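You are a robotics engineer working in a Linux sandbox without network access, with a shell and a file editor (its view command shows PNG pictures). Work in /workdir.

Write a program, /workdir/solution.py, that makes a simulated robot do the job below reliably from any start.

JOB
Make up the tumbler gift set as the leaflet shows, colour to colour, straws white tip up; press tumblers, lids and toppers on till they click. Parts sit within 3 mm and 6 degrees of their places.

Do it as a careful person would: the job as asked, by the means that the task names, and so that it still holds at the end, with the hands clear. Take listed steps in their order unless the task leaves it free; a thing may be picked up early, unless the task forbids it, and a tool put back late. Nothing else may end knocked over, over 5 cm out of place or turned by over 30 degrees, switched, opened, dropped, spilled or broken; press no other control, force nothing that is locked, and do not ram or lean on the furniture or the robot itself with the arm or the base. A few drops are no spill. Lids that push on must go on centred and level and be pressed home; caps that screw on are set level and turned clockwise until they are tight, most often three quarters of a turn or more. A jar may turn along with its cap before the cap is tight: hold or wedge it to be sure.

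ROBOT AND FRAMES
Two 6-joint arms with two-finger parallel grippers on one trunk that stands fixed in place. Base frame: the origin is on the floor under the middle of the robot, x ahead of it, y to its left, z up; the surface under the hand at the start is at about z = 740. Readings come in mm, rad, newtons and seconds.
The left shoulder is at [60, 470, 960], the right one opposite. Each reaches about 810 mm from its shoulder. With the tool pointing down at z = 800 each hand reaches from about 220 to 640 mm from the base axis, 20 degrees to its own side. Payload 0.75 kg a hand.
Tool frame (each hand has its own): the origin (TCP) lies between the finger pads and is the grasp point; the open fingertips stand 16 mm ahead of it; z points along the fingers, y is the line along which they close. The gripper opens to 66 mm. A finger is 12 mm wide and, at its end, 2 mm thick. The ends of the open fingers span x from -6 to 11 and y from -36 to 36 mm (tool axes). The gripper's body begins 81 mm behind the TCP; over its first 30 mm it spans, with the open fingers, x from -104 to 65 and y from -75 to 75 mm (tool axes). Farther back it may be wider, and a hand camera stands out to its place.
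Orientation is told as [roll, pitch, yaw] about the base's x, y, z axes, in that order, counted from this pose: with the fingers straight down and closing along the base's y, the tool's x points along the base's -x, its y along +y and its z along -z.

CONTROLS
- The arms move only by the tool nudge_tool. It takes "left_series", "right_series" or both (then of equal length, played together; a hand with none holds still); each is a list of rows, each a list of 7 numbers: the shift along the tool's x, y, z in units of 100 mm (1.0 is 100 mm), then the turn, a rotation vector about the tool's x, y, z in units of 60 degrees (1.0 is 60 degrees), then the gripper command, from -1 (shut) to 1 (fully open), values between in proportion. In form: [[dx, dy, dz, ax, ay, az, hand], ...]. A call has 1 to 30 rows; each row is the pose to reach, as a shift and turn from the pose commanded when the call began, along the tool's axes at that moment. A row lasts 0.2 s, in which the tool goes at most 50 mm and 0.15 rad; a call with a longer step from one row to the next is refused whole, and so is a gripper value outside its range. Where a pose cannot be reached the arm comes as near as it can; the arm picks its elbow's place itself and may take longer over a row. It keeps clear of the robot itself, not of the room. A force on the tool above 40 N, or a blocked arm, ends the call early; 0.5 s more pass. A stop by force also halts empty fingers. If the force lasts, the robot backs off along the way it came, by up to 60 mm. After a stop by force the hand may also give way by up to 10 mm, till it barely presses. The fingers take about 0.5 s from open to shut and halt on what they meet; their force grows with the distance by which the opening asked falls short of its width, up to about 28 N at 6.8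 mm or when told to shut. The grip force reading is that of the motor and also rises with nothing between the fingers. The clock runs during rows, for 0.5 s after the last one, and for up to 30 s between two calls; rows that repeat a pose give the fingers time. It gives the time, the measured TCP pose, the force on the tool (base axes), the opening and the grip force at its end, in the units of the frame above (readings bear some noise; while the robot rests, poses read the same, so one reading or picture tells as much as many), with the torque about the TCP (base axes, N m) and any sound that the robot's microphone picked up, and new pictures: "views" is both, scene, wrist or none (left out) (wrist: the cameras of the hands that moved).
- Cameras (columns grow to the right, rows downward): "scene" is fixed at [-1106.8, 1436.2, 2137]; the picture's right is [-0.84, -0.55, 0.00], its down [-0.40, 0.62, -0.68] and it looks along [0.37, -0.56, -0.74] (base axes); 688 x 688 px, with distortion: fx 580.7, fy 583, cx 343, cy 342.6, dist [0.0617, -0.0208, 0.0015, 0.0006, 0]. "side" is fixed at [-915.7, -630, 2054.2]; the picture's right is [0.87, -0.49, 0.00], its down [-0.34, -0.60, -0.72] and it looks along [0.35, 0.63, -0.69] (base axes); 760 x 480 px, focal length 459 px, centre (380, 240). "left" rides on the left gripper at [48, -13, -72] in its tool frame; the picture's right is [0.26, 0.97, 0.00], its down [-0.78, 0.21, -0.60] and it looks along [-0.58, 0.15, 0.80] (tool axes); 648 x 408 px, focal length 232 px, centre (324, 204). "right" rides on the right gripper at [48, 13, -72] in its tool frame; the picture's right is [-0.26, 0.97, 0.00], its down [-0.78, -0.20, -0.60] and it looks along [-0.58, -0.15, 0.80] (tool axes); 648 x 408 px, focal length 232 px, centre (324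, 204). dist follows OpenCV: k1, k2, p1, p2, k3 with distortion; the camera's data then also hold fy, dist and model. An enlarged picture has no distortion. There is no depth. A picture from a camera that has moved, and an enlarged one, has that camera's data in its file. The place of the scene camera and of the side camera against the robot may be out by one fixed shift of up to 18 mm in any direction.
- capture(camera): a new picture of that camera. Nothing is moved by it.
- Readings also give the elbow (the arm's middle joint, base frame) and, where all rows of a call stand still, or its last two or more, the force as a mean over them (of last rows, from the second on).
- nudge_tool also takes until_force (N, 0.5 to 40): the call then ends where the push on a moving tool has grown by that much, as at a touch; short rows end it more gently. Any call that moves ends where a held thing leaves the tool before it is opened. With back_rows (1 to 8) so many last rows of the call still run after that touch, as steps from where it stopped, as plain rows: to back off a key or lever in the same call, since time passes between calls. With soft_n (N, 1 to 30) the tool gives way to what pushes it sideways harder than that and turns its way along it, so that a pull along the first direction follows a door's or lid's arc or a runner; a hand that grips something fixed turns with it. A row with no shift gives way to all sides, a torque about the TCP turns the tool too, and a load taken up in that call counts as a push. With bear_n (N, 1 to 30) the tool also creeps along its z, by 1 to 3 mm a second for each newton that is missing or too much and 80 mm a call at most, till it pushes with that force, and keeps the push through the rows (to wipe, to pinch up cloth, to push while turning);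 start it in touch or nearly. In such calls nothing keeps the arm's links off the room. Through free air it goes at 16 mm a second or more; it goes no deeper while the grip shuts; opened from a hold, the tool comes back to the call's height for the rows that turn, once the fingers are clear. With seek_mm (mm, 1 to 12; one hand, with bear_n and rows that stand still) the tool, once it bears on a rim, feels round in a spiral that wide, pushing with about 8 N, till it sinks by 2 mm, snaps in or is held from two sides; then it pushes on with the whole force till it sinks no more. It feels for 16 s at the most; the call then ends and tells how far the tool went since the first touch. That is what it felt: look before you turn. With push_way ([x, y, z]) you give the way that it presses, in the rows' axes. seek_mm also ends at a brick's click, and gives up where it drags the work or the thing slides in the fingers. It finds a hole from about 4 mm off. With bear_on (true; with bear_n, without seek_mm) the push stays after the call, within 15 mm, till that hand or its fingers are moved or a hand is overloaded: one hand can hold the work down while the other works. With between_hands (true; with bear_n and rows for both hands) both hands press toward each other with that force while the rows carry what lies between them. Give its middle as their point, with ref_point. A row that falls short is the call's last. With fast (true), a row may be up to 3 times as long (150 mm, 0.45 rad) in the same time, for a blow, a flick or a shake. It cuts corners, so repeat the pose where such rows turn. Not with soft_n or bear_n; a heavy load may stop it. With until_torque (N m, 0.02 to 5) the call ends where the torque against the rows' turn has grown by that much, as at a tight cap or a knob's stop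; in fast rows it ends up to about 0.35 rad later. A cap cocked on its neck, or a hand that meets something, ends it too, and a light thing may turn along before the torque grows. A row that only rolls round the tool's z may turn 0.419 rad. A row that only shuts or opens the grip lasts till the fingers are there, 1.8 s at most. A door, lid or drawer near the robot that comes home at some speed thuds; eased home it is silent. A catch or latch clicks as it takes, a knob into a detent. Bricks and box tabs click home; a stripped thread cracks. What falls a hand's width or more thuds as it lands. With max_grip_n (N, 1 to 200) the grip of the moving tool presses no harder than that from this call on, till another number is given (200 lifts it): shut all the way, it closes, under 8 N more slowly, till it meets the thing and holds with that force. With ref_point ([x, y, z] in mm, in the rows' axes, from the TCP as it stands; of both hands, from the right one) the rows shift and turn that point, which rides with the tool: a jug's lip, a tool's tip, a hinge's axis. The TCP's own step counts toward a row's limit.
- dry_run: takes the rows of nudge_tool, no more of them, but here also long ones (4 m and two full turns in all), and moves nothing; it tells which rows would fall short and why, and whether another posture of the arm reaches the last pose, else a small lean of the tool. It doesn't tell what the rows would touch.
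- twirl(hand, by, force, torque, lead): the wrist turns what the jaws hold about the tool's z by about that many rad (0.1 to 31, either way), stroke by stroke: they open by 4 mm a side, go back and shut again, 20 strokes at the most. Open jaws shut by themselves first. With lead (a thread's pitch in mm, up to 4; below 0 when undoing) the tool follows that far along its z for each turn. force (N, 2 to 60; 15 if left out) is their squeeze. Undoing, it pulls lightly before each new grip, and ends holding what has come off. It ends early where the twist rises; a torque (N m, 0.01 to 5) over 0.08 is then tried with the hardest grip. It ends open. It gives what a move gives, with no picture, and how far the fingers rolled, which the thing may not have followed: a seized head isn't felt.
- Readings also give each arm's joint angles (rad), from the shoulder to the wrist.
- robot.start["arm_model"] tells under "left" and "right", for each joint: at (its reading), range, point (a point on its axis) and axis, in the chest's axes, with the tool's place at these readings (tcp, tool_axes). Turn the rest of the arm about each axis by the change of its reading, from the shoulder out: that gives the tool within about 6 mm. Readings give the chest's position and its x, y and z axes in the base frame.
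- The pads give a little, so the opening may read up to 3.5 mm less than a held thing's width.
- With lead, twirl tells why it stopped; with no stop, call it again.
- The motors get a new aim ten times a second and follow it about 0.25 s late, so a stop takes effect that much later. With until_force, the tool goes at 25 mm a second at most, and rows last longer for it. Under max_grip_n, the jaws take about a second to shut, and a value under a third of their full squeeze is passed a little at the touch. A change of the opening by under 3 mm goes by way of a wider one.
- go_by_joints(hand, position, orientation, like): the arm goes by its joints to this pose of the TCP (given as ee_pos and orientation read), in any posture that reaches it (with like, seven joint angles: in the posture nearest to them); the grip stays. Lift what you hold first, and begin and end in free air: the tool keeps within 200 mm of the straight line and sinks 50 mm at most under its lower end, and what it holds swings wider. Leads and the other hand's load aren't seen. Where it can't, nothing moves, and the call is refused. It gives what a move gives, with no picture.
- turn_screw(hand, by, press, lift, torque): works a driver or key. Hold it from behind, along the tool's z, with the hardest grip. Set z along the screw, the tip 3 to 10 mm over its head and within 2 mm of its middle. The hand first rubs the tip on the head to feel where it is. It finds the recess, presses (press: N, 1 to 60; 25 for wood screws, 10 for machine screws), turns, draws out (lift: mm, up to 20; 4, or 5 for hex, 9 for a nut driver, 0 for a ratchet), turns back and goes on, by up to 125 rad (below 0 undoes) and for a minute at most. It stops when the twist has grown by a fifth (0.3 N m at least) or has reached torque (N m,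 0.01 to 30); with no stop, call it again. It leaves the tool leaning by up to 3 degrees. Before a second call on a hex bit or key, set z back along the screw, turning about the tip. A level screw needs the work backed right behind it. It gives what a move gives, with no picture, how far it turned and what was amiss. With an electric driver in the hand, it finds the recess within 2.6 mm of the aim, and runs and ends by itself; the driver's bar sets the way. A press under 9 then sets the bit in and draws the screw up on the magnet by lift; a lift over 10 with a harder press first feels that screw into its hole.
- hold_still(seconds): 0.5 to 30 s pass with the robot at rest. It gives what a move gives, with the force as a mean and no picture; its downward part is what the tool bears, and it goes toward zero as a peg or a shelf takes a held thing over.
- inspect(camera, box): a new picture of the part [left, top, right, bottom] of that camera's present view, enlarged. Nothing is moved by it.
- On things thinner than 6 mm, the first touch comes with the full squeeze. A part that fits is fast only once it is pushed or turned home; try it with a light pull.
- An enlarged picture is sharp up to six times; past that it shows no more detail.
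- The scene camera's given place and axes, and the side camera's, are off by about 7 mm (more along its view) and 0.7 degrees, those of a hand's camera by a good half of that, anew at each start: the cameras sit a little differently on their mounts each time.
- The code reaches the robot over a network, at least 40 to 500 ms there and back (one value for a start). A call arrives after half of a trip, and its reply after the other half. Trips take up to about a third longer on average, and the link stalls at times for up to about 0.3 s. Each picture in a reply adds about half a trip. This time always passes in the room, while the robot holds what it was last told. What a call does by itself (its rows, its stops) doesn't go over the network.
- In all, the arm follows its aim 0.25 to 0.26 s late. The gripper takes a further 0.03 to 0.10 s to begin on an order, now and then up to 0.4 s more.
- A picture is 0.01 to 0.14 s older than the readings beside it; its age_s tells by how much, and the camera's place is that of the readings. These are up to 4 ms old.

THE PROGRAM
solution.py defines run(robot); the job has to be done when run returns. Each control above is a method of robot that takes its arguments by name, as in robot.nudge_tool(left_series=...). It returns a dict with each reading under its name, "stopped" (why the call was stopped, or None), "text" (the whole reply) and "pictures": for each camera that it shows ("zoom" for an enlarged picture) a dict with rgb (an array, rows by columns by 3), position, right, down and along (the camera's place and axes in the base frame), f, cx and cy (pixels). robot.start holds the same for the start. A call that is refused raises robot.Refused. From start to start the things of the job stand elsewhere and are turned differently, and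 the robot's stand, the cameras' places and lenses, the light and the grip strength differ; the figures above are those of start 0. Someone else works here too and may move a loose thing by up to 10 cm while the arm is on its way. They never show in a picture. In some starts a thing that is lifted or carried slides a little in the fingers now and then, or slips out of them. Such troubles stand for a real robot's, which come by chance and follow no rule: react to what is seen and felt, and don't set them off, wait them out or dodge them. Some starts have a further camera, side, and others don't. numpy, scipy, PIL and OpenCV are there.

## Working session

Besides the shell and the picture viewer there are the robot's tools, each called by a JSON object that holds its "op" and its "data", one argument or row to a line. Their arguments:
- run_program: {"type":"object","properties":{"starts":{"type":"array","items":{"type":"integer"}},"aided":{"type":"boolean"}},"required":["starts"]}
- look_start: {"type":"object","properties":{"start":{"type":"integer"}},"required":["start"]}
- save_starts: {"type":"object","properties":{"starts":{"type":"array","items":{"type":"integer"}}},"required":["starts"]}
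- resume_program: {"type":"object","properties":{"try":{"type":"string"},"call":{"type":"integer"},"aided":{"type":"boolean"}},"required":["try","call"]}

Start 0 reads:
time_s: 0.0
left_ee_pos: [354.7, 221.4, 1069.8]
left_orientation: [0.012, 0.017, -0.002]
left_wrist_force: [0.1, -0.4, -1.0]
left_torque: [0.01, -0.01, 0.0]
left_finger_gap: 66.2
left_gripper_force: 0.1
left_joint angles: [0.7, 0.105, 0.0, 1.408, 0.003, 1.651, 0.696]
left_elbow: [127.8, 409.5, 1253.9]
right_ee_pos: [329.6, -125.2, 1008.1]
right_orientation: [-0.016, 0.014, 0.004]
right_wrist_force: [0.4, -0.2, -0.1]
right_torque: [0.01, 0.01, 0.01]
right_finger_gap: 66.0
right_gripper_force: 0.1
right_joint angles: [0.908, 0.29, 0.0, 1.356, 0.002, 1.517, 0.902]
right_elbow: [148.0, -356.4, 1229.9]
chest position: [-0.1, 0.2, 960.2]
chest axes: [[1.0, 0.0, 0.0], [0.0, 1.0, 0.0], [0.0, 0.0, 1.0]]
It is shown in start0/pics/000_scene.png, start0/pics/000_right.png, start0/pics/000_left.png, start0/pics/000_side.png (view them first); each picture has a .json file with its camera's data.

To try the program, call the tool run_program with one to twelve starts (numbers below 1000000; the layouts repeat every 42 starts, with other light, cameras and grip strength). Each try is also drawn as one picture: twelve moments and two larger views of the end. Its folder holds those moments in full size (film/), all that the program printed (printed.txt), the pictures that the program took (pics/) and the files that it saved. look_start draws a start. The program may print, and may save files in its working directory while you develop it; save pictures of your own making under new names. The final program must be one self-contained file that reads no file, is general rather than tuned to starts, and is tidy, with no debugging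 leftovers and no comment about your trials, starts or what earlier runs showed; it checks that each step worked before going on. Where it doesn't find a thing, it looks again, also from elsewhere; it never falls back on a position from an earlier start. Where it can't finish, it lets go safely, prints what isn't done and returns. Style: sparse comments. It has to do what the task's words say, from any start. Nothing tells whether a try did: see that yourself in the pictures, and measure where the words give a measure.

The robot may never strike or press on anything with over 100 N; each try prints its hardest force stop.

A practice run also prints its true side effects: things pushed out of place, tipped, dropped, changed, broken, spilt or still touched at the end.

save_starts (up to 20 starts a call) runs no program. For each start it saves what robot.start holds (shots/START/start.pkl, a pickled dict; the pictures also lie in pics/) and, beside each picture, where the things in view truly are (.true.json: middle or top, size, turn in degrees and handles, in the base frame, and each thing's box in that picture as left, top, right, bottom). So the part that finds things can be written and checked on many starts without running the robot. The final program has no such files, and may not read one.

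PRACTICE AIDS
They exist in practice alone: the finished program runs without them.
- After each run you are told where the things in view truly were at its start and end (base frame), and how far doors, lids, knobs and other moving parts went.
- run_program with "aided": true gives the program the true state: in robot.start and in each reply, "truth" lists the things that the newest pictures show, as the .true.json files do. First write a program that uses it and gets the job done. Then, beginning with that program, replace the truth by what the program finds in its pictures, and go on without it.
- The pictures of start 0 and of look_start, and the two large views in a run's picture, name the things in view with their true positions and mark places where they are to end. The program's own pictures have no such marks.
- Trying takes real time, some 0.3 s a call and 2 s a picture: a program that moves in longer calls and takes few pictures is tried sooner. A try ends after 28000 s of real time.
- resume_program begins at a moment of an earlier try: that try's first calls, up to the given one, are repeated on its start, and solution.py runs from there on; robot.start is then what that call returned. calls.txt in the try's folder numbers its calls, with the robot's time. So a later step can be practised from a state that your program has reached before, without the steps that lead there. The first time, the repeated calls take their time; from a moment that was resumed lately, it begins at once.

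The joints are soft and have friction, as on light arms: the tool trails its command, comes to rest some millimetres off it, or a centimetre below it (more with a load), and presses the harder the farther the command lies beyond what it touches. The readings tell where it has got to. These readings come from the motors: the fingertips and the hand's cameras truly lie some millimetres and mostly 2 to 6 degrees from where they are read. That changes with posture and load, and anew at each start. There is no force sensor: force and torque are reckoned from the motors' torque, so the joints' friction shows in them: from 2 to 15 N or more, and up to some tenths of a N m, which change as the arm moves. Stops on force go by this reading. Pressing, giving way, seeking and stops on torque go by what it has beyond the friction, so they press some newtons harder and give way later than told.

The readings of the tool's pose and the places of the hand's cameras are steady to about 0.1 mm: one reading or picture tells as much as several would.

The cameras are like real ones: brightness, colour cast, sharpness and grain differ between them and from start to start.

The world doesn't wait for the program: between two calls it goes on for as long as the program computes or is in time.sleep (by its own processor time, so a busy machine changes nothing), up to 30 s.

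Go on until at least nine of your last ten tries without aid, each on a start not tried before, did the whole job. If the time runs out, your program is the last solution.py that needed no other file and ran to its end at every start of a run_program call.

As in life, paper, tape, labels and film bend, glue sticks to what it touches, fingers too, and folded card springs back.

```bash
cd /workdir; ls -laR . | head -50; nproc; free -g; python3 -c "import cv2, scipy, numpy; print(cv2.__version__, scipy.__version__, numpy.__version__)"; cat start0/pics/*.json
```

```text
.:
total 16
drwxr-xr-x  4 agent agent 4096 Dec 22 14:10 .
drwxr-xr-x 22 root  root  4096 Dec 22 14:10 ..
drwxr-xr-x  2 agent agent 4096 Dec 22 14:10 pics
drwxr-xr-x  3 agent agent 4096 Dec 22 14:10 start0

./pics:
total 8
drwxr-xr-x 2 agent agent 4096 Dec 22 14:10 .
drwxr-xr-x 4 agent agent 4096 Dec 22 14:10 ..

./start0:
total 12
drwxr-xr-x 3 agent agent 4096 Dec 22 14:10 .
drwxr-xr-x 4 agent agent 4096 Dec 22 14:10 ..
drwxr-xr-x 2 agent agent 4096 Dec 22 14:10 pics

./start0/pics:
total 1780
drwxr-xr-x 2 agent agent   4096 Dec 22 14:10 .
drwxr-xr-x 3 agent agent   4096 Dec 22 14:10 ..
-rw-r--r-- 1 agent agent    195 Jan  1  1970 000_left.json
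-rw-r--r-- 1 agent agent 381101 Jan  1  1970 000_left.png
-rw-r--r-- 1 agent agent    199 Jan  1  1970 000_right.json
-rw-r--r-- 1 agent agent 320742 Jan  1  1970 000_right.png
-rw-r--r-- 1 agent agent    275 Jan  1  1970 000_scene.json
-rw-r--r-- 1 agent agent 607873 Jan  1  1970 000_scene.png
-rw-r--r-- 1 agent agent    194 Jan  1  1970 000_side.json
-rw-r--r-- 1 agent agent 478359 Jan  1  1970 000_side.png
2
               total        used        free      shared  buff/cache   available
Mem:               3           0           3           0           0           3
Swap:              0           0           0
4.12.0 1.16.1 2.3.5
{"position": [306.8, 206.9, 1142.3], "right": [-0.2534, 0.9672, 0.016], "down": [0.7875, 0.1967, 0.5841], "along": [0.5618, 0.1606, -0.8115], "f": 231.7, "cx": 324.0, "cy": 204.0, "age_s": 0.053}{"position": [282.1, -110.9, 1081.2], "right": [0.2519, 0.9676, -0.0195], "down": [0.7849, -0.1924, 0.5891], "along": [0.5663, -0.1637, -0.8078], "f": 231.7, "cx": 324.0, "cy": 204.0, "age_s": 0.042}{"position": [-1106.8, 1436.2, 2137.0], "right": [-0.8367, -0.5477, 0.0], "down": [-0.404, 0.6171, -0.6753], "along": [0.3699, -0.565, -0.7375], "f": 580.7, "cx": 343.0, "cy": 342.6, "fy": 583.0, "dist": [0.0617, -0.0208, 0.0015, 0.0006, 0], "model": "radial", "age_s": 0.02}{"position": [-915.7, -630.0, 2054.2], "right": [0.8716, -0.4903, 0.0], "down": [-0.3403, -0.6049, -0.72], "along": [0.353, 0.6275, -0.694], "f": 459.4, "cx": 380.0, "cy": 240.0, "age_s": 0.047}
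```

View /workdir/start0/pics/000_scene.png

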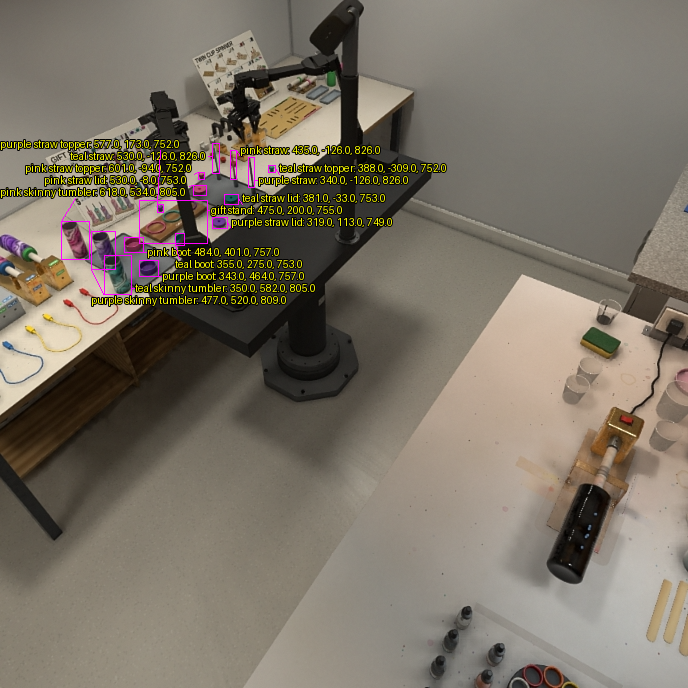

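View /workdir/start0/pics/000_right.png

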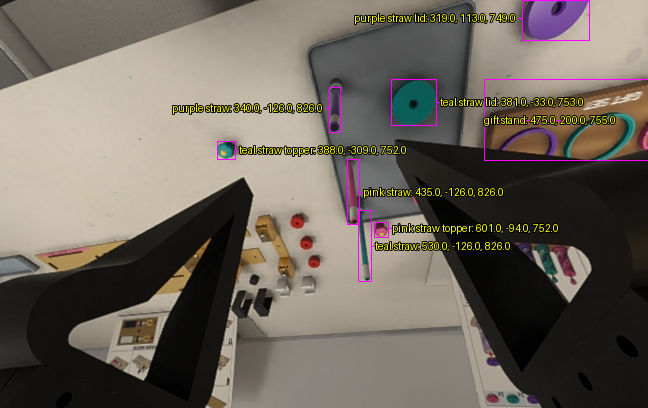

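View /workdir/start0/pics/000_left.png

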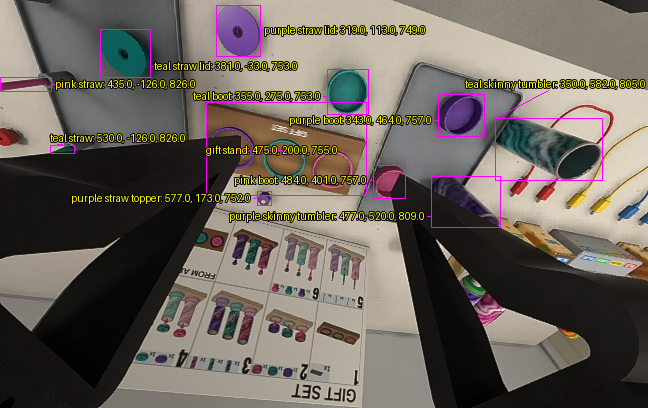

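View /workdir/start0/pics/000_side.png

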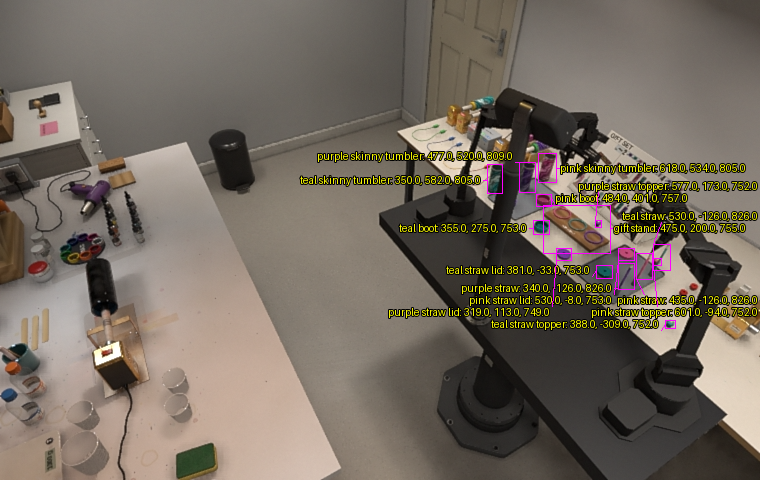

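{"op": "save_starts", "data": {
  "starts": [0,1,2,3,4,5,6,7,8,9,10,11,12,13,14,15,16,17,18,19]
}}

```text
shots/0: start.pkl, pics/000_scene.true.json, pics/000_right.true.json, pics/000_left.true.json, pics/000_side.true.json
shots/1: start.pkl, pics/000_scene.true.json, pics/000_right.true.json, pics/000_left.true.json, pics/000_side.true.json
shots/2: start.pkl, pics/000_scene.true.json, pics/000_right.true.json, pics/000_left.true.json, pics/000_side.true.json
shots/3: start.pkl, pics/000_scene.true.json, pics/000_right.true.json, pics/000_left.true.json, pics/000_side.true.json
shots/4: start.pkl, pics/000_scene.true.json, pics/000_right.true.json, pics/000_left.true.json, pics/000_side.true.json
shots/5: start.pkl, pics/000_scene.true.json, pics/000_right.true.json, pics/000_left.true.json, pics/000_side.true.json
shots/6: start.pkl, pics/000_scene.true.json, pics/000_right.true.json, pics/000_left.true.json, pics/000_side.true.json
shots/7: start.pkl, pics/000_scene.true.json, pics/000_right.true.json, pics/000_left.true.json, pics/000_side.true.json
shots/8: start.pkl, pics/000_scene.true.json, pics/000_right.true.json, pics/000_left.true.json, pics/000_side.true.json
shots/9: start.pkl, pics/000_scene.true.json, pics/000_right.true.json, pics/000_left.true.json, pics/000_side.true.json
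shots/10: start.pkl, pics/000_scene.true.json, pics/000_right.true.json, pics/000_left.true.json, pics/000_side.true.json
shots/11: start.pkl, pics/000_scene.true.json, pics/000_right.true.json, pics/000_left.true.json, pics/000_side.true.json
shots/12: start.pkl, pics/000_scene.true.json, pics/000_right.true.json, pics/000_left.true.json, pics/000_side.true.json
shots/13: start.pkl, pics/000_scene.true.json, pics/000_right.true.json, pics/000_left.true.json, pics/000_side.true.json
shots/14: start.pkl, pics/000_scene.true.json, pics/000_right.true.json, pics/000_left.true.json, pics/000_side.true.json
shots/15: start.pkl, pics/000_scene.true.json, pics/000_right.true.json, pics/000_left.true.json, pics/000_side.true.json
shots/16: start.pkl, pics/000_scene.true.json, pics/000_right.true.json, pics/000_left.true.json, pics/000_side.true.json
shots/17: start.pkl, pics/000_scene.true.json, pics/000_right.true.json, pics/000_left.true.json, pics/000_side.true.json
shots/18: start.pkl, pics/000_scene.true.json, pics/000_right.true.json, pics/000_left.true.json, pics/000_side.true.json
shots/19: start.pkl, pics/000_scene.true.json, pics/000_right.true.json, pics/000_left.true.json, pics/000_side.true.json
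```

{"op": "save_starts", "data": {
  "starts": [20,21,22,23,24,25,26,27,28,29]
}}

```text
shots/20: start.pkl, pics/000_scene.true.json, pics/000_right.true.json, pics/000_left.true.json, pics/000_side.true.json
shots/21: start.pkl, pics/000_scene.true.json, pics/000_right.true.json, pics/000_left.true.json, pics/000_side.true.json
shots/22: start.pkl, pics/000_scene.true.json, pics/000_right.true.json, pics/000_left.true.json, pics/000_side.true.json
shots/23: start.pkl, pics/000_scene.true.json, pics/000_right.true.json, pics/000_left.true.json, pics/000_side.true.json
shots/24: start.pkl, pics/000_scene.true.json, pics/000_right.true.json, pics/000_left.true.json, pics/000_side.true.json
shots/25: start.pkl, pics/000_scene.true.json, pics/000_right.true.json, pics/000_left.true.json, pics/000_side.true.json
shots/26: start.pkl, pics/000_scene.true.json, pics/000_right.true.json, pics/000_left.true.json, pics/000_side.true.json
shots/27: start.pkl, pics/000_scene.true.json, pics/000_right.true.json, pics/000_left.true.json, pics/000_side.true.json
shots/28: start.pkl, pics/000_scene.true.json, pics/000_right.true.json, pics/000_left.true.json, pics/000_side.true.json
shots/29: start.pkl, pics/000_scene.true.json, pics/000_right.true.json, pics/000_left.true.json, pics/000_side.true.json
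```

```bash
cd /workdir; ls shots/0 shots/0/pics; cat shots/0/pics/000_scene.true.json; python3 -c "
import pickle
s=pickle.load(open('shots/0/start.pkl','rb'))
for k,v in s.items():
    if k=='pictures':
        for c,p in v.items(): print(c,{a:(b if a!='rgb' else b.shape) for a,b in p.items()})
    else: print(k,v)
"
```

```text
shots/0:
pics
start.pkl

shots/0/pics:
000_left.json
000_left.png
000_left.true.json
000_right.json
000_right.png
000_right.true.json
000_scene.json
000_scene.png
000_scene.true.json
000_side.json
000_side.png
000_side.true.json
{"time_s": 0.0, "things": [{"name": "gift stand", "centre": [475.0, 200.0, 755.0], "size": [260.0, 110.0, 30.0], "yaw": -90.0, "tilt": 0, "foot_top_z": [740.0, 770.0], "box": [139, 200, 207, 243]}, {"name": "pink boot", "centre": [484.0, 401.0, 757.0], "size": [60.0, 60.0, 26.0], "yaw": 23.0, "tilt": 0, "foot_top_z": [744.0, 770.0], "box": [124, 237, 143, 252]}, {"name": "pink straw", "centre": [435.0, -126.0, 826.0], "size": [8.0, 8.0, 165.0], "yaw": -90.0, "tilt": 0, "foot_top_z": [744.0, 909.0], "box": [230, 150, 236, 179]}, {"name": "teal boot", "centre": [355.0, 275.0, 753.0], "size": [60.0, 60.0, 26.0], "yaw": 25.0, "tilt": 0, "foot_top_z": [740.0, 766.0], "box": [175, 233, 184, 245]}, {"name": "teal straw", "centre": [530.0, -126.0, 826.0], "size": [8.0, 8.0, 165.0], "yaw": -90.0, "tilt": 0, "foot_top_z": [744.0, 909.0], "box": [212, 143, 219, 173]}, {"name": "purple boot", "centre": [343.0, 464.0, 757.0], "size": [60.0, 60.0, 26.0], "yaw": 113.0, "tilt": 0, "foot_top_z": [744.0, 770.0], "box": [139, 260, 158, 276]}, {"name": "purple straw", "centre": [340.0, -126.0, 826.0], "size": [8.0, 8.0, 165.0], "yaw": -90.0, "tilt": 0, "foot_top_z": [744.0, 909.0], "box": [248, 157, 254, 187]}, {"name": "pink skinny tumbler",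 "centre": [618.0, 534.0, 805.0], "size": [54.0, 53.0, 130.0], "yaw": -15.0, "tilt": 0, "foot_top_z": [740.0, 870.0], "box": [61, 221, 89, 259]}, {"name": "pink straw lid", "centre": [530.0, -8.0, 753.0], "size": [54.0, 54.0, 18.0], "yaw": -90.0, "tilt": 0, "foot_top_z": [744.0, 762.0], "box": [193, 185, 206, 195]}, {"name": "pink straw topper", "centre": [601.0, -94.0, 752.0], "size": [24.0, 24.0, 25.0], "yaw": 67.0, "tilt": 0, "foot_top_z": [740.0, 765.0], "box": [198, 172, 204, 179]}, {"name": "teal skinny tumbler", "centre": [350.0, 582.0, 805.0], "size": [54.0, 53.0, 130.0], "yaw": 171.0, "tilt": 0, "foot_top_z": [740.0, 870.0], "box": [104, 255, 131, 294]}, {"name": "teal straw lid", "centre": [381.0, -33.0, 753.0], "size": [54.0, 54.0, 18.0], "yaw": 106.0, "tilt": 0, "foot_top_z": [744.0, 762.0], "box": [224, 194, 238, 204]}, {"name": "teal straw topper", "centre": [388.0, -309.0, 752.0], "size": [24.0, 24.0, 25.0], "yaw": 125.0, "tilt": 0, "foot_top_z": [740.0, 765.0], "box": [268, 165, 275, 172]}, {"name": "purple skinny tumbler", "centre": [477.0, 520.0, 809.0], "size": [54.0, 53.0, 130.0], "yaw": -38.0, "tilt": 0, "foot_top_z": [744.0, 874.0], "box": [91, 231, 115, 269]}, {"name": "purple straw lid", "centre": [319.0, 113.0, 749.0], "size": [54.0, 54.0, 18.0], "yaw": 46.0, "tilt": 0, "foot_top_z": [740.0, 758.0], "box": [212, 217, 227, 228]}, {"name": "purple straw topper", "centre": [577.0, 173.0, 752.0], "size": [24.0, 24.0, 25.0], "yaw": 134.0, "tilt": 0, "foot_top_z": [740.0, 765.0], "box": [157, 204, 163, 212]}]}stopped None
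text time_s: 0.0
left_ee_pos: [354.7, 221.4, 1069.8]
left_orientation: [0.012, 0.017, -0.002]
left_wrist_force: [0.1, -0.4, -1.0]
left_torque: [0.01, -0.01, 0.0]
left_finger_gap: 66.2
left_gripper_force: 0.1
left_joint angles: [0.7, 0.105, 0.0, 1.408, 0.003, 1.651, 0.696]
left_elbow: [127.8, 409.5, 1253.9]
right_ee_pos: [329.6, -125.2, 1008.1]
right_orientation: [-0.016, 0.014, 0.004]
right_wrist_force: [0.4, -0.2, -0.1]
right_torque: [0.01, 0.01, 0.01]
right_finger_gap: 66.0
right_gripper_force: 0.1
right_joint angles: [0.908, 0.29, 0.0, 1.356, 0.002, 1.517, 0.902]
right_elbow: [148.0, -356.4, 1229.9]
chest position: [-0.1, 0.2, 960.2]
chest axes: [[1.0, 0.0, 0.0], [0.0, 1.0, 0.0], [0.0, 0.0, 1.0]]
time_s 0.0
left_ee_pos [354.7, 221.4, 1069.8]
left_orientation [0.012, 0.017, -0.002]
left_wrist_force [0.1, -0.4, -1.0]
left_torque [0.01, -0.01, 0.0]
left_finger_gap 66.2
left_gripper_force 0.1
left_joint angles [0.7, 0.105, 0.0, 1.408, 0.003, 1.651, 0.696]
left_elbow [127.8, 409.5, 1253.9]
right_ee_pos [329.6, -125.2, 1008.1]
right_orientation [-0.016, 0.014, 0.004]
right_wrist_force [0.4, -0.2, -0.1]
right_torque [0.01, 0.01, 0.01]
right_finger_gap 66.0
right_gripper_force 0.1
right_joint angles [0.908, 0.29, 0.0, 1.356, 0.002, 1.517, 0.902]
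right_elbow [148.0, -356.4, 1229.9]
chest position [-0.1, 0.2, 960.2]
chest axes [[1.0, 0.0, 0.0], [0.0, 1.0, 0.0], [0.0, 0.0, 1.0]]
scene {'position': array([-1106.8,  1436.2,  2137. ]), 'right': array([-0.8367, -0.5477,  0.    ]), 'down': array([-0.404 ,  0.6171, -0.6753]), 'along': array([ 0.3699, -0.565 , -0.7375]), 'f': 580.7, 'cx': 343.0, 'cy': 342.6, 'fy': 583.0, 'dist': array([ 0.0617, -0.0208,  0.0015,  0.0006,  0.    ]), 'model': 'radial', 'age_s': 0.02, 'rgb': (688, 688, 3)}
right {'position': array([ 282.1, -110.9, 1081.2]), 'right': array([ 0.2519,  0.9676, -0.0195]), 'down': array([ 0.7849, -0.1924,  0.5891]), 'along': array([ 0.5663, -0.1637, -0.8078]), 'f': 231.7, 'cx': 324.0, 'cy': 204.0, 'age_s': 0.042, 'rgb': (408, 648, 3)}
left {'position': array([ 306.8,  206.9, 1142.3]), 'right': array([-0.2534,  0.9672,  0.016 ]), 'down': array([0.7875, 0.1967, 0.5841]), 'along': array([ 0.5618,  0.1606, -0.8115]), 'f': 231.7, 'cx': 324.0, 'cy': 204.0, 'age_s': 0.053, 'rgb': (408, 648, 3)}
side {'position': array([-915.7, -630. , 2054.2]), 'right': array([ 0.8716, -0.4903,  0.    ]), 'down': array([-0.3403, -0.6049, -0.72  ]), 'along': array([ 0.353 ,  0.6275, -0.694 ]), 'f': 459.4, 'cx': 380.0, 'cy': 240.0, 'age_s': 0.047, 'rgb': (480, 760, 3)}
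arm_model {'left': {'at': [0.69935, 0.10385, 0.0, 1.40935, 0.00279, 1.65056, 0.69656], 'range': [[-3.05433, 3.05433], [-1.81514, 1.22173], [0.0, 0.0], [0.03491, 3.10669], [-3.05433, 3.05433], [-1.8326, 2.19911], [-3.05433, 3.05433]], 'point': [[60.0, 470.0, -48.0], [60.0, 470.0, 0.0], [60.0, 470.0, 0.0], [129.1, 411.8, 292.2], [281.9, 283.3, 303.7], [358.3, 219.0, 309.5], [356.4, 220.3, 204.8]], 'axis': [[0.0, 0.0, -1.0], [0.6438, 0.7652, 0.0], [0.0, 0.0, 0.0], [0.6438, 0.7652, 0.0], [-0.764, 0.6427, -0.0576], [0.6439, 0.7651, -0.0028], [0.0188, -0.0121, 0.9998]], 'slides': [False, False, False, False, False, False, False], 'tcp': [354.6, 221.5, 109.8], 'tool_axes': [[-0.9998, 0.0021, 0.018], [0.0023, 0.9999, 0.0121], [-0.018, 0.0121, -0.9998]]}, 'right': {'at': [0.90687, 0.28955, 0.0, 1.35682, 0.00122, 1.51652, 0.90181], 'range': [[-3.05433, 3.05433], [-1.81514, 1.22173], [0.0, 0.0], [0.03491, 3.10669], [-3.05433, 3.05433], [-1.8326, 2.19911], [-3.05433, 3.05433]], 'point': [[60.0, -470.0, -48.1], [60.0, -470.0, 0.0], [60.0, -470.0, 0.0], [148.0, -357.6, 270.5], [270.8, -200.5, 255.4], [332.3, -122.0, 247.8], [330.8, -123.7, 143.1]], 'axis': [[0.0, 0.0, 1.0], [-0.7876, 0.6162, 0.0], [0.0, 0.0, 0.0], [-0.7876, 0.6162, 0.0], [0.6144, 0.7853, -0.0756], [-0.7875, 0.6163, 0.0012], [-0.0141, -0.016, -0.9998]], 'slides': [False, False, False, False, False, False, False], 'tcp': [329.6, -125.2, 48.1], 'tool_axes': [[-0.9999, -0.0041, 0.0133], [-0.0044, 0.9999, -0.016], [-0.0133, -0.016, -0.9998]]}}
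```

```bash
cd /workdir; cat > lay.py <<'E'
import json,glob,sys,pickle
import numpy as np
def truth(s):
    d={}
    for f in glob.glob(f'shots/{s}/pics/*.true.json'):
        for t in json.load(open(f))['things']: d[t['name']]=t
    return d
if __name__=='__main__':
  for s in range(30):
    d=truth(s)
    st=pickle.load(open(f'shots/{s}/start.pkl','rb'))
    print('==',s,len(d),st['left_ee_pos'],st['right_ee_pos'], st['chest position'], st['arm_model']['left']['point'][1])
    print('  '.join(f"{n.replace('skinny ','').replace('straw lid','lid').replace('straw topper','top')}:{int(t['centre'][0])},{int(t['centre'][1])},{int(t['foot_top_z'][0])}"+(f" yaw{t['yaw']}" if 'stand' in n else '')+(f" TILT{t['tilt']}" if t['tilt'] else '') for n,t in sorted(d.items(),key=lambda a:a[0].split()[::-1])))
E
python3 lay.py
```

```text
== 0 16 [354.7, 221.4, 1069.8] [329.6, -125.2, 1008.1] [-0.1, 0.2, 960.2] [60.0, 470.0, 0.0]
pink boot:484,401,744  purple boot:343,464,744  teal boot:355,275,740  pink lid:530,-8,744  purple lid:319,113,740  teal lid:381,-33,744  gift stand:475,200,740 yaw-90.0  pink straw:435,-126,744  purple straw:340,-126,744  teal straw:530,-126,744  pink top:601,-94,740  purple top:577,173,740  teal top:388,-309,740  pink tumbler:618,534,740  purple tumbler:477,520,744  teal tumbler:350,582,740
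== 1 16 [436.8, 237.3, 979.7] [285.1, -42.1, 1042.3] [0.1, -0.3, 960.3] [60.0, 470.0, 0.0]
pink boot:441,460,744  purple boot:620,534,740  teal boot:537,393,744  pink lid:459,-183,740  purple lid:318,152,740  teal lid:343,62,739 TILT6  gift stand:527,191,740 yaw85.0  pink straw:462,-125,744  purple straw:367,-124,744  teal straw:557,-125,744  pink top:388,-19,744  purple top:473,8,744  teal top:407,-89,744  pink tumbler:330,495,744  purple tumbler:419,594,740  teal tumbler:332,274,740
== 2 16 [345.1, 70.8, 958.2] [342.8, -312.1, 1053.8] [-0.0, -0.1, 960.2] [60.0, 470.0, 0.0]
pink boot:686,314,740  purple boot:289,89,740  teal boot:373,266,744  pink lid:298,-13,740  purple lid:340,-154,744  teal lid:333,-385,740  gift stand:450,51,740 yaw-89.0  pink straw:385,-276,744  purple straw:290,-276,744  teal straw:480,-276,744  pink top:447,-227,744  purple top:506,-211,744  teal top:452,-370,740  pink tumbler:357,361,744  purple tumbler:454,248,744  teal tumbler:309,457,740
== 3 16 [336.3, 108.0, 1018.9] [316.8, -156.8, 1066.9] [-0.0, -0.1, 960.2] [60.0, 470.0, 0.0]
pink boot:447,339,744  purple boot:349,72,740  teal boot:530,314,744  pink lid:522,-153,744  purple lid:346,174,740  teal lid:408,-102,744  gift stand:463,118,740 yaw85.0  pink straw:435,-226,744  purple straw:340,-226,744  teal straw:530,-226,744  pink top:314,-10,740  purple top:642,-167,740  teal top:465,-289,740  pink tumbler:340,498,740  purple tumbler:708,429,740  teal tumbler:358,385,744
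== 4 16 [349.8, 42.1, 957.8] [341.8, -240.4, 1072.3] [0.0, 0.1, 960.1] [60.0, 470.0, 0.0]
pink boot:455,411,740  purple boot:483,198,744  teal boot:565,292,744  pink lid:577,-22,740  purple lid:461,-475,740  teal lid:555,-197,744  gift stand:475,0,740 yaw-90.0  pink straw:447,-319,744  purple straw:353,-325,744  teal straw:542,-313,744  pink top:321,-96,740  purple top:389,-327,744  teal top:379,-176,744  pink tumbler:372,394,740  purple tumbler:353,56,740  teal tumbler:386,262,744
== 5 16 [324.5, 140.8, 1022.6] [263.9, -118.9, 1065.7] [-0.2, -0.2, 960.1] [60.0, 470.0, 0.0]
pink boot:648,538,740  purple boot:348,152,740  teal boot:584,225,740  pink lid:336,-226,740  purple lid:465,-73,744  teal lid:411,10,744 TILT1  gift stand:475,200,740 yaw-90.0  pink straw:435,-126,744  purple straw:340,-126,744  teal straw:530,-126,744  pink top:318,74,740  purple top:495,-240,740  teal top:386,-132,744  pink tumbler:357,419,744  purple tumbler:433,613,740  teal tumbler:312,320,740
== 6 16 [350.7, 35.5, 1003.9] [352.0, -327.1, 1032.6] [0.1, -0.1, 960.2] [60.0, 470.0, 0.0]
pink boot:474,208,744  purple boot:384,191,744  teal boot:410,42,740  pink lid:537,-279,744 TILT1  purple lid:422,-249,744  teal lid:463,-439,740  gift stand:531,-44,740 yaw-88.0  pink straw:415,-367,744  purple straw:320,-362,744  teal straw:510,-372,744  pink top:373,-27,740  purple top:340,-124,740  teal top:375,-321,744  pink tumbler:703,322,740  purple tumbler:464,353,740  teal tumbler:316,46,740
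== 7 16 [348.2, 58.3, 1005.2] [416.6, -292.6, 1053.9] [-0.1, -0.0, 960.1] [60.0, 470.0, 0.0]
pink boot:422,209,744  purple boot:354,82,740  teal boot:517,209,744  pink lid:432,-411,740  purple lid:337,-489,740  teal lid:302,-26,740  gift stand:502,-2,740 yaw-78.0  pink straw:433,-320,744  purple straw:338,-322,744  teal straw:528,-318,744  pink top:351,-118,740  purple top:368,-294,744  teal top:697,-329,740  pink tumbler:314,273,744  purple tumbler:450,316,744  teal tumbler:330,408,740
== 8 16 [372.6, 189.1, 1002.1] [313.1, -164.5, 1087.8] [-0.1, 0.1, 959.9] [60.0, 470.0, 0.0]
pink boot:357,154,740  purple boot:362,496,740  teal boot:413,345,744  pink lid:351,45,740  purple lid:428,-167,744  teal lid:475,-367,740  gift stand:483,95,740 yaw-92.0  pink straw:435,-226,744  purple straw:340,-226,744  teal straw:530,-226,744  pink top:630,-281,740  purple top:581,48,740  teal top:373,-40,740  pink tumbler:590,224,740  purple tumbler:516,415,744  teal tumbler:325,324,744
== 9 16 [399.2, 243.5, 1027.9] [336.5, -103.4, 997.3] [-0.1, -0.0, 959.8] [60.0, 470.0, 0.0]
pink boot:694,593,740  purple boot:335,464,744  teal boot:528,344,740  pink lid:312,279,740  purple lid:411,56,744 TILT1  teal lid:310,131,740  gift stand:425,250,740 yaw-90.0  pink straw:385,-76,744  purple straw:290,-76,744  teal straw:480,-76,744  pink top:340,-193,740  purple top:444,-91,744  teal top:424,-32,744  pink tumbler:427,483,744  purple tumbler:577,638,740  teal tumbler:391,646,740
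== 10 16 [358.9, 671.8, 949.1] [310.7, -168.6, 1073.1] [-0.1, 0.0, 960.1] [60.0, 470.0, 0.0]
pink boot:700,347,740  purple boot:342,343,744  teal boot:308,129,740  pink lid:660,-216,740  purple lid:391,-381,740  teal lid:463,-153,744  gift stand:512,97,740 yaw107.0  pink straw:435,-226,744  purple straw:340,-226,744  teal straw:530,-226,744  pink top:476,-358,740  purple top:293,-27,740  teal top:537,-177,744  pink tumbler:486,499,740  purple tumbler:518,343,744  teal tumbler:391,508,740
== 11 16 [351.0, 35.4, 1008.8] [393.7, -284.5, 1000.2] [-0.1, -0.0, 960.0] [60.0, 470.0, 0.0]
pink boot:585,119,740  purple boot:325,234,744  teal boot:467,202,744  pink lid:691,-281,740  purple lid:312,-89,740  teal lid:406,-505,740  gift stand:470,-10,740 yaw-88.0  pink straw:435,-326,744  purple straw:340,-326,744  teal straw:530,-326,744  pink top:582,-58,740  purple top:489,-297,744  teal top:620,-299,740  pink tumbler:456,310,744  purple tumbler:351,397,740  teal tumbler:681,392,740
== 12 16 [412.7, 316.7, 1033.5] [281.6, -62.8, 1064.3] [0.1, -0.2, 959.9] [60.0, 470.0, 0.0]
pink boot:441,414,744  purple boot:305,237,740  teal boot:678,426,740  pink lid:306,-291,740  purple lid:431,-278,740  teal lid:327,-74,744  gift stand:514,144,740 yaw-110.0  pink straw:435,-176,744  purple straw:340,-176,744  teal straw:530,-176,744  pink top:346,132,740  purple top:301,57,740  teal top:390,-139,744  pink tumbler:530,456,744  purple tumbler:506,551,740  teal tumbler:399,552,740
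== 13 16 [348.5, 55.3, 958.5] [360.8, -209.1, 1025.9] [-0.0, 0.1, 959.9] [60.0, 470.0, 0.0]
pink boot:352,324,744  purple boot:638,418,740  teal boot:512,312,744  pink lid:495,-144,744  purple lid:549,-279,739 TILT6  teal lid:328,-36,740  gift stand:523,99,740 yaw-112.0  pink straw:435,-226,744  purple straw:340,-226,744  teal straw:530,-226,744  pink top:715,-266,740  purple top:469,-300,740  teal top:345,-297,740  pink tumbler:322,508,740  purple tumbler:422,509,740  teal tumbler:360,161,740
== 14 16 [372.1, 189.7, 1007.5] [326.0, -135.4, 1001.4] [0.0, 0.0, 959.9] [60.0, 470.0, 0.0]
pink boot:430,448,744  purple boot:318,274,740  teal boot:582,264,740  pink lid:591,66,740  purple lid:310,93,740  teal lid:632,-67,740  gift stand:475,200,740 yaw-90.0  pink straw:435,-126,744  purple straw:340,-126,744  teal straw:530,-126,744  pink top:574,-196,740  purple top:433,-197,740  teal top:382,165,740  pink tumbler:477,588,740  purple tumbler:358,595,740  teal tumbler:542,441,744
== 15 16 [348.0, 54.4, 957.6] [408.4, -309.0, 1016.4] [-0.0, -0.1, 960.0] [60.0, 470.0, 0.0]
pink boot:447,353,744  purple boot:340,314,744  teal boot:349,100,740  pink lid:327,-314,740  purple lid:700,-248,740  teal lid:310,1,740  gift stand:484,116,740 yaw-90.0  pink straw:435,-226,744  purple straw:340,-226,744  teal straw:530,-226,744  pink top:480,-317,740  purple top:590,28,740  teal top:412,-329,740  pink tumbler:336,496,740  purple tumbler:312,221,740  teal tumbler:347,395,744
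== 16 16 [351.1, 227.6, 1077.3] [278.7, -74.5, 1051.7] [0.0, 0.0, 960.0] [60.0, 470.0, 0.0]
pink boot:307,579,740  purple boot:351,360,744  teal boot:411,102,740  pink lid:564,102,740  purple lid:464,-300,740  teal lid:340,-8,744  gift stand:425,219,740 yaw-175.0  pink straw:435,-126,744  purple straw:340,-126,744  teal straw:530,-126,744  pink top:532,22,744  purple top:388,-293,740  teal top:293,93,740  pink tumbler:558,416,744  purple tumbler:471,398,744  teal tumbler:362,456,744
== 17 16 [328.6, 131.0, 1022.1] [367.6, -197.7, 1009.6] [0.1, 0.1, 959.8] [60.0, 470.0, 0.0]
pink boot:422,355,744  purple boot:334,391,744  teal boot:522,355,744  pink lid:368,-311,740  purple lid:419,-159,744  teal lid:516,-96,744  gift stand:529,104,740 yaw-88.0  pink straw:439,-219,744  purple straw:344,-223,744  teal straw:533,-214,744  pink top:307,80,740  purple top:369,-397,740  teal top:380,-10,740  pink tumbler:584,488,740  purple tumbler:407,517,740  teal tumbler:327,210,740
== 18 16 [312.6, 167.5, 1069.8] [337.5, -101.6, 1000.9] [0.0, -0.0, 960.0] [60.0, 470.0, 0.0]
pink boot:660,440,740  purple boot:333,368,744  teal boot:424,403,744  pink lid:471,-82,744  purple lid:377,-107,744  teal lid:342,-285,740  gift stand:385,157,740 yaw82.0  pink straw:390,-172,744  purple straw:295,-176,744  teal straw:485,-169,744  pink top:529,-250,740  purple top:517,137,740  teal top:491,92,740  pink tumbler:526,231,740  purple tumbler:605,529,740  teal tumbler:336,556,740
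== 19 16 [281.6, 68.3, 1087.8] [261.6, -122.7, 1078.5] [-0.0, 0.2, 960.0] [60.0, 470.0, 0.0]
pink boot:378,52,740  purple boot:323,344,744  teal boot:446,359,744  pink lid:287,109,740  purple lid:376,-310,740  teal lid:504,-95,744  gift stand:497,110,740 yaw-87.0  pink straw:432,-212,744  purple straw:338,-210,744  teal straw:527,-215,744  pink top:631,-214,740  purple top:449,-296,740  teal top:321,-114,744  pink tumbler:515,494,740  purple tumbler:375,234,740  teal tumbler:321,502,740
== 20 16 [285.5, 46.1, 1047.1] [392.1, -302.4, 998.4] [0.1, 0.1, 959.9] [60.0, 470.0, 0.0]
pink boot:493,233,744  purple boot:317,246,744  teal boot:697,350,740  pink lid:537,-174,744 TILT1  purple lid:446,-162,744  teal lid:300,-198,744 TILT1  gift stand:475,58,740 yaw168.0  pink straw:440,-294,744  purple straw:347,-313,744  teal straw:533,-274,744  pink top:473,-278,744  purple top:383,-242,744  teal top:463,-226,744  pink tumbler:432,339,744  purple tumbler:612,438,740  teal tumbler:332,325,744
== 21 16 [285.8, 46.7, 1052.8] [363.5, -289.8, 1024.7] [-0.2, -0.0, 960.1] [60.0, 470.0, 0.0]
pink boot:331,-35,740  purple boot:363,98,740  teal boot:436,410,740  pink lid:575,-96,740  purple lid:435,-208,744  teal lid:692,-380,740  gift stand:475,0,740 yaw-90.0  pink straw:435,-326,744  purple straw:340,-326,744  teal straw:530,-326,744  pink top:525,-211,744  purple top:354,-452,740  teal top:377,-258,744  pink tumbler:577,125,740  purple tumbler:328,226,744  teal tumbler:321,409,740
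== 22 16 [442.8, 278.9, 989.5] [339.4, -91.4, 979.6] [-0.1, -0.1, 959.9] [60.0, 470.0, 0.0]
pink boot:349,235,740  purple boot:383,416,744  teal boot:580,206,740  pink lid:286,147,740  purple lid:516,-64,744  teal lid:379,-224,740  gift stand:475,200,740 yaw-90.0  pink straw:435,-126,744  purple straw:340,-126,744  teal straw:530,-126,744  pink top:494,-222,740  purple top:336,71,740  teal top:393,-82,744  pink tumbler:542,612,740  purple tumbler:518,402,744  teal tumbler:583,296,740
== 23 16 [334.6, 113.8, 1043.4] [374.9, -182.7, 993.2] [-0.3, 0.1, 960.1] [60.0, 470.0, 0.0]
pink boot:500,555,740  purple boot:402,355,744  teal boot:543,362,744  pink lid:635,252,740  purple lid:516,-61,744  teal lid:403,161,740  gift stand:527,134,740 yaw-91.0  pink straw:501,-176,744  purple straw:406,-174,744  teal straw:596,-179,744  pink top:350,-263,740  purple top:498,-316,740  teal top:437,-82,744  pink tumbler:694,496,740  purple tumbler:410,261,740  teal tumbler:481,457,744
== 24 16 [327.5, 133.0, 1022.9] [383.1, -226.8, 980.5] [0.1, -0.0, 960.0] [60.0, 470.0, 0.0]
pink boot:351,211,740  purple boot:294,106,740  teal boot:452,393,744  pink lid:465,-145,744  purple lid:313,-16,740  teal lid:377,-118,744  gift stand:481,107,740 yaw-91.0  pink straw:435,-226,744  purple straw:340,-226,744  teal straw:530,-226,744  pink top:676,-264,740  purple top:381,-265,740 TILT5  teal top:586,-57,739 TILT6  pink tumbler:588,198,740  purple tumbler:608,432,740  teal tumbler:441,505,740
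== 25 16 [278.1, 78.9, 1047.2] [394.5, -206.6, 1009.5] [-0.1, 0.1, 960.0] [60.0, 470.0, 0.0]
pink boot:493,148,740  purple boot:762,379,740  teal boot:364,160,740  pink lid:589,-201,744  purple lid:498,-222,744  teal lid:525,-408,740  gift stand:508,14,740 yaw0.0  pink straw:485,-276,744  purple straw:390,-276,744  teal straw:580,-276,744  pink top:334,-6,740  purple top:610,-280,744  teal top:445,-74,740  pink tumbler:545,341,744  purple tumbler:502,446,740  teal tumbler:447,360,744
== 26 16 [337.5, 104.8, 1008.3] [408.2, -272.7, 1037.3] [-0.0, -0.0, 959.8] [60.0, 470.0, 0.0]
pink boot:444,399,740  purple boot:421,200,744  teal boot:549,389,740  pink lid:497,-378,738 TILT7  purple lid:479,-486,740  teal lid:317,-14,740  gift stand:484,16,740 yaw-92.0  pink straw:435,-326,744  purple straw:340,-326,744  teal straw:530,-326,744  pink top:377,-110,740  purple top:576,-8,740  teal top:641,-352,740  pink tumbler:306,90,740  purple tumbler:709,306,740  teal tumbler:521,236,744
== 27 16 [389.3, 148.5, 959.2] [309.1, -172.1, 1063.5] [0.2, 0.1, 960.2] [60.0, 470.0, 0.0]
pink boot:326,201,744  purple boot:320,57,740  teal boot:512,207,744  pink lid:339,-204,744  purple lid:338,-432,740  teal lid:461,-405,740  gift stand:475,0,740 yaw-90.0  pink straw:435,-326,744  purple straw:340,-326,744  teal straw:530,-326,744  pink top:580,-108,740  purple top:575,-17,740  teal top:325,-108,740  pink tumbler:579,44,740  purple tumbler:475,398,740  teal tumbler:362,375,740
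== 28 16 [276.1, 88.0, 1058.0] [347.8, -232.5, 1084.8] [-0.1, 0.1, 959.8] [60.0, 470.0, 0.0]
pink boot:344,394,744  purple boot:442,382,744  teal boot:530,314,744  pink lid:520,-148,744  purple lid:597,-269,739 TILT7  teal lid:476,-364,740  gift stand:436,100,740 yaw111.0  pink straw:442,-221,744  purple straw:347,-222,744  teal straw:537,-220,744  pink top:478,-277,740  purple top:400,-409,740  teal top:271,-27,740  pink tumbler:291,501,740  purple tumbler:544,407,744  teal tumbler:563,492,740
== 29 16 [351.8, 26.1, 1005.9] [359.5, -356.9, 1053.0] [-0.0, -0.1, 960.0] [60.0, 470.0, 0.0]
pink boot:378,186,744  purple boot:333,90,740  teal boot:534,194,744  pink lid:521,-192,744 TILT1  purple lid:418,-201,744  teal lid:288,-71,740  gift stand:566,-5,740 yaw90.0  pink straw:435,-326,744  purple straw:340,-326,744  teal straw:530,-326,744  pink top:656,-323,740  purple top:346,-459,740  teal top:309,-224,744  pink tumbler:428,408,740  purple tumbler:338,282,744  teal tumbler:510,391,740
```

```bash
cd /workdir; python3 -c "
from PIL import Image
im=Image.open('shots/0/pics/000_left.png').rotate(180); im=im.resize((1944,1224),Image.LANCZOS); im.save('pics/a.png')
ims=[Image.open(f'shots/{s}/pics/000_{c}.png').rotate(180) for s in range(1,5) for c in ('left','right')]
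W=Image.new('RGB',(1296,408*4))
for i,m in enumerate(ims): W.paste(m,((i%2)*648,(i//2)*408))
W.save('pics/b.png')
"
```

```text
(no output)
```

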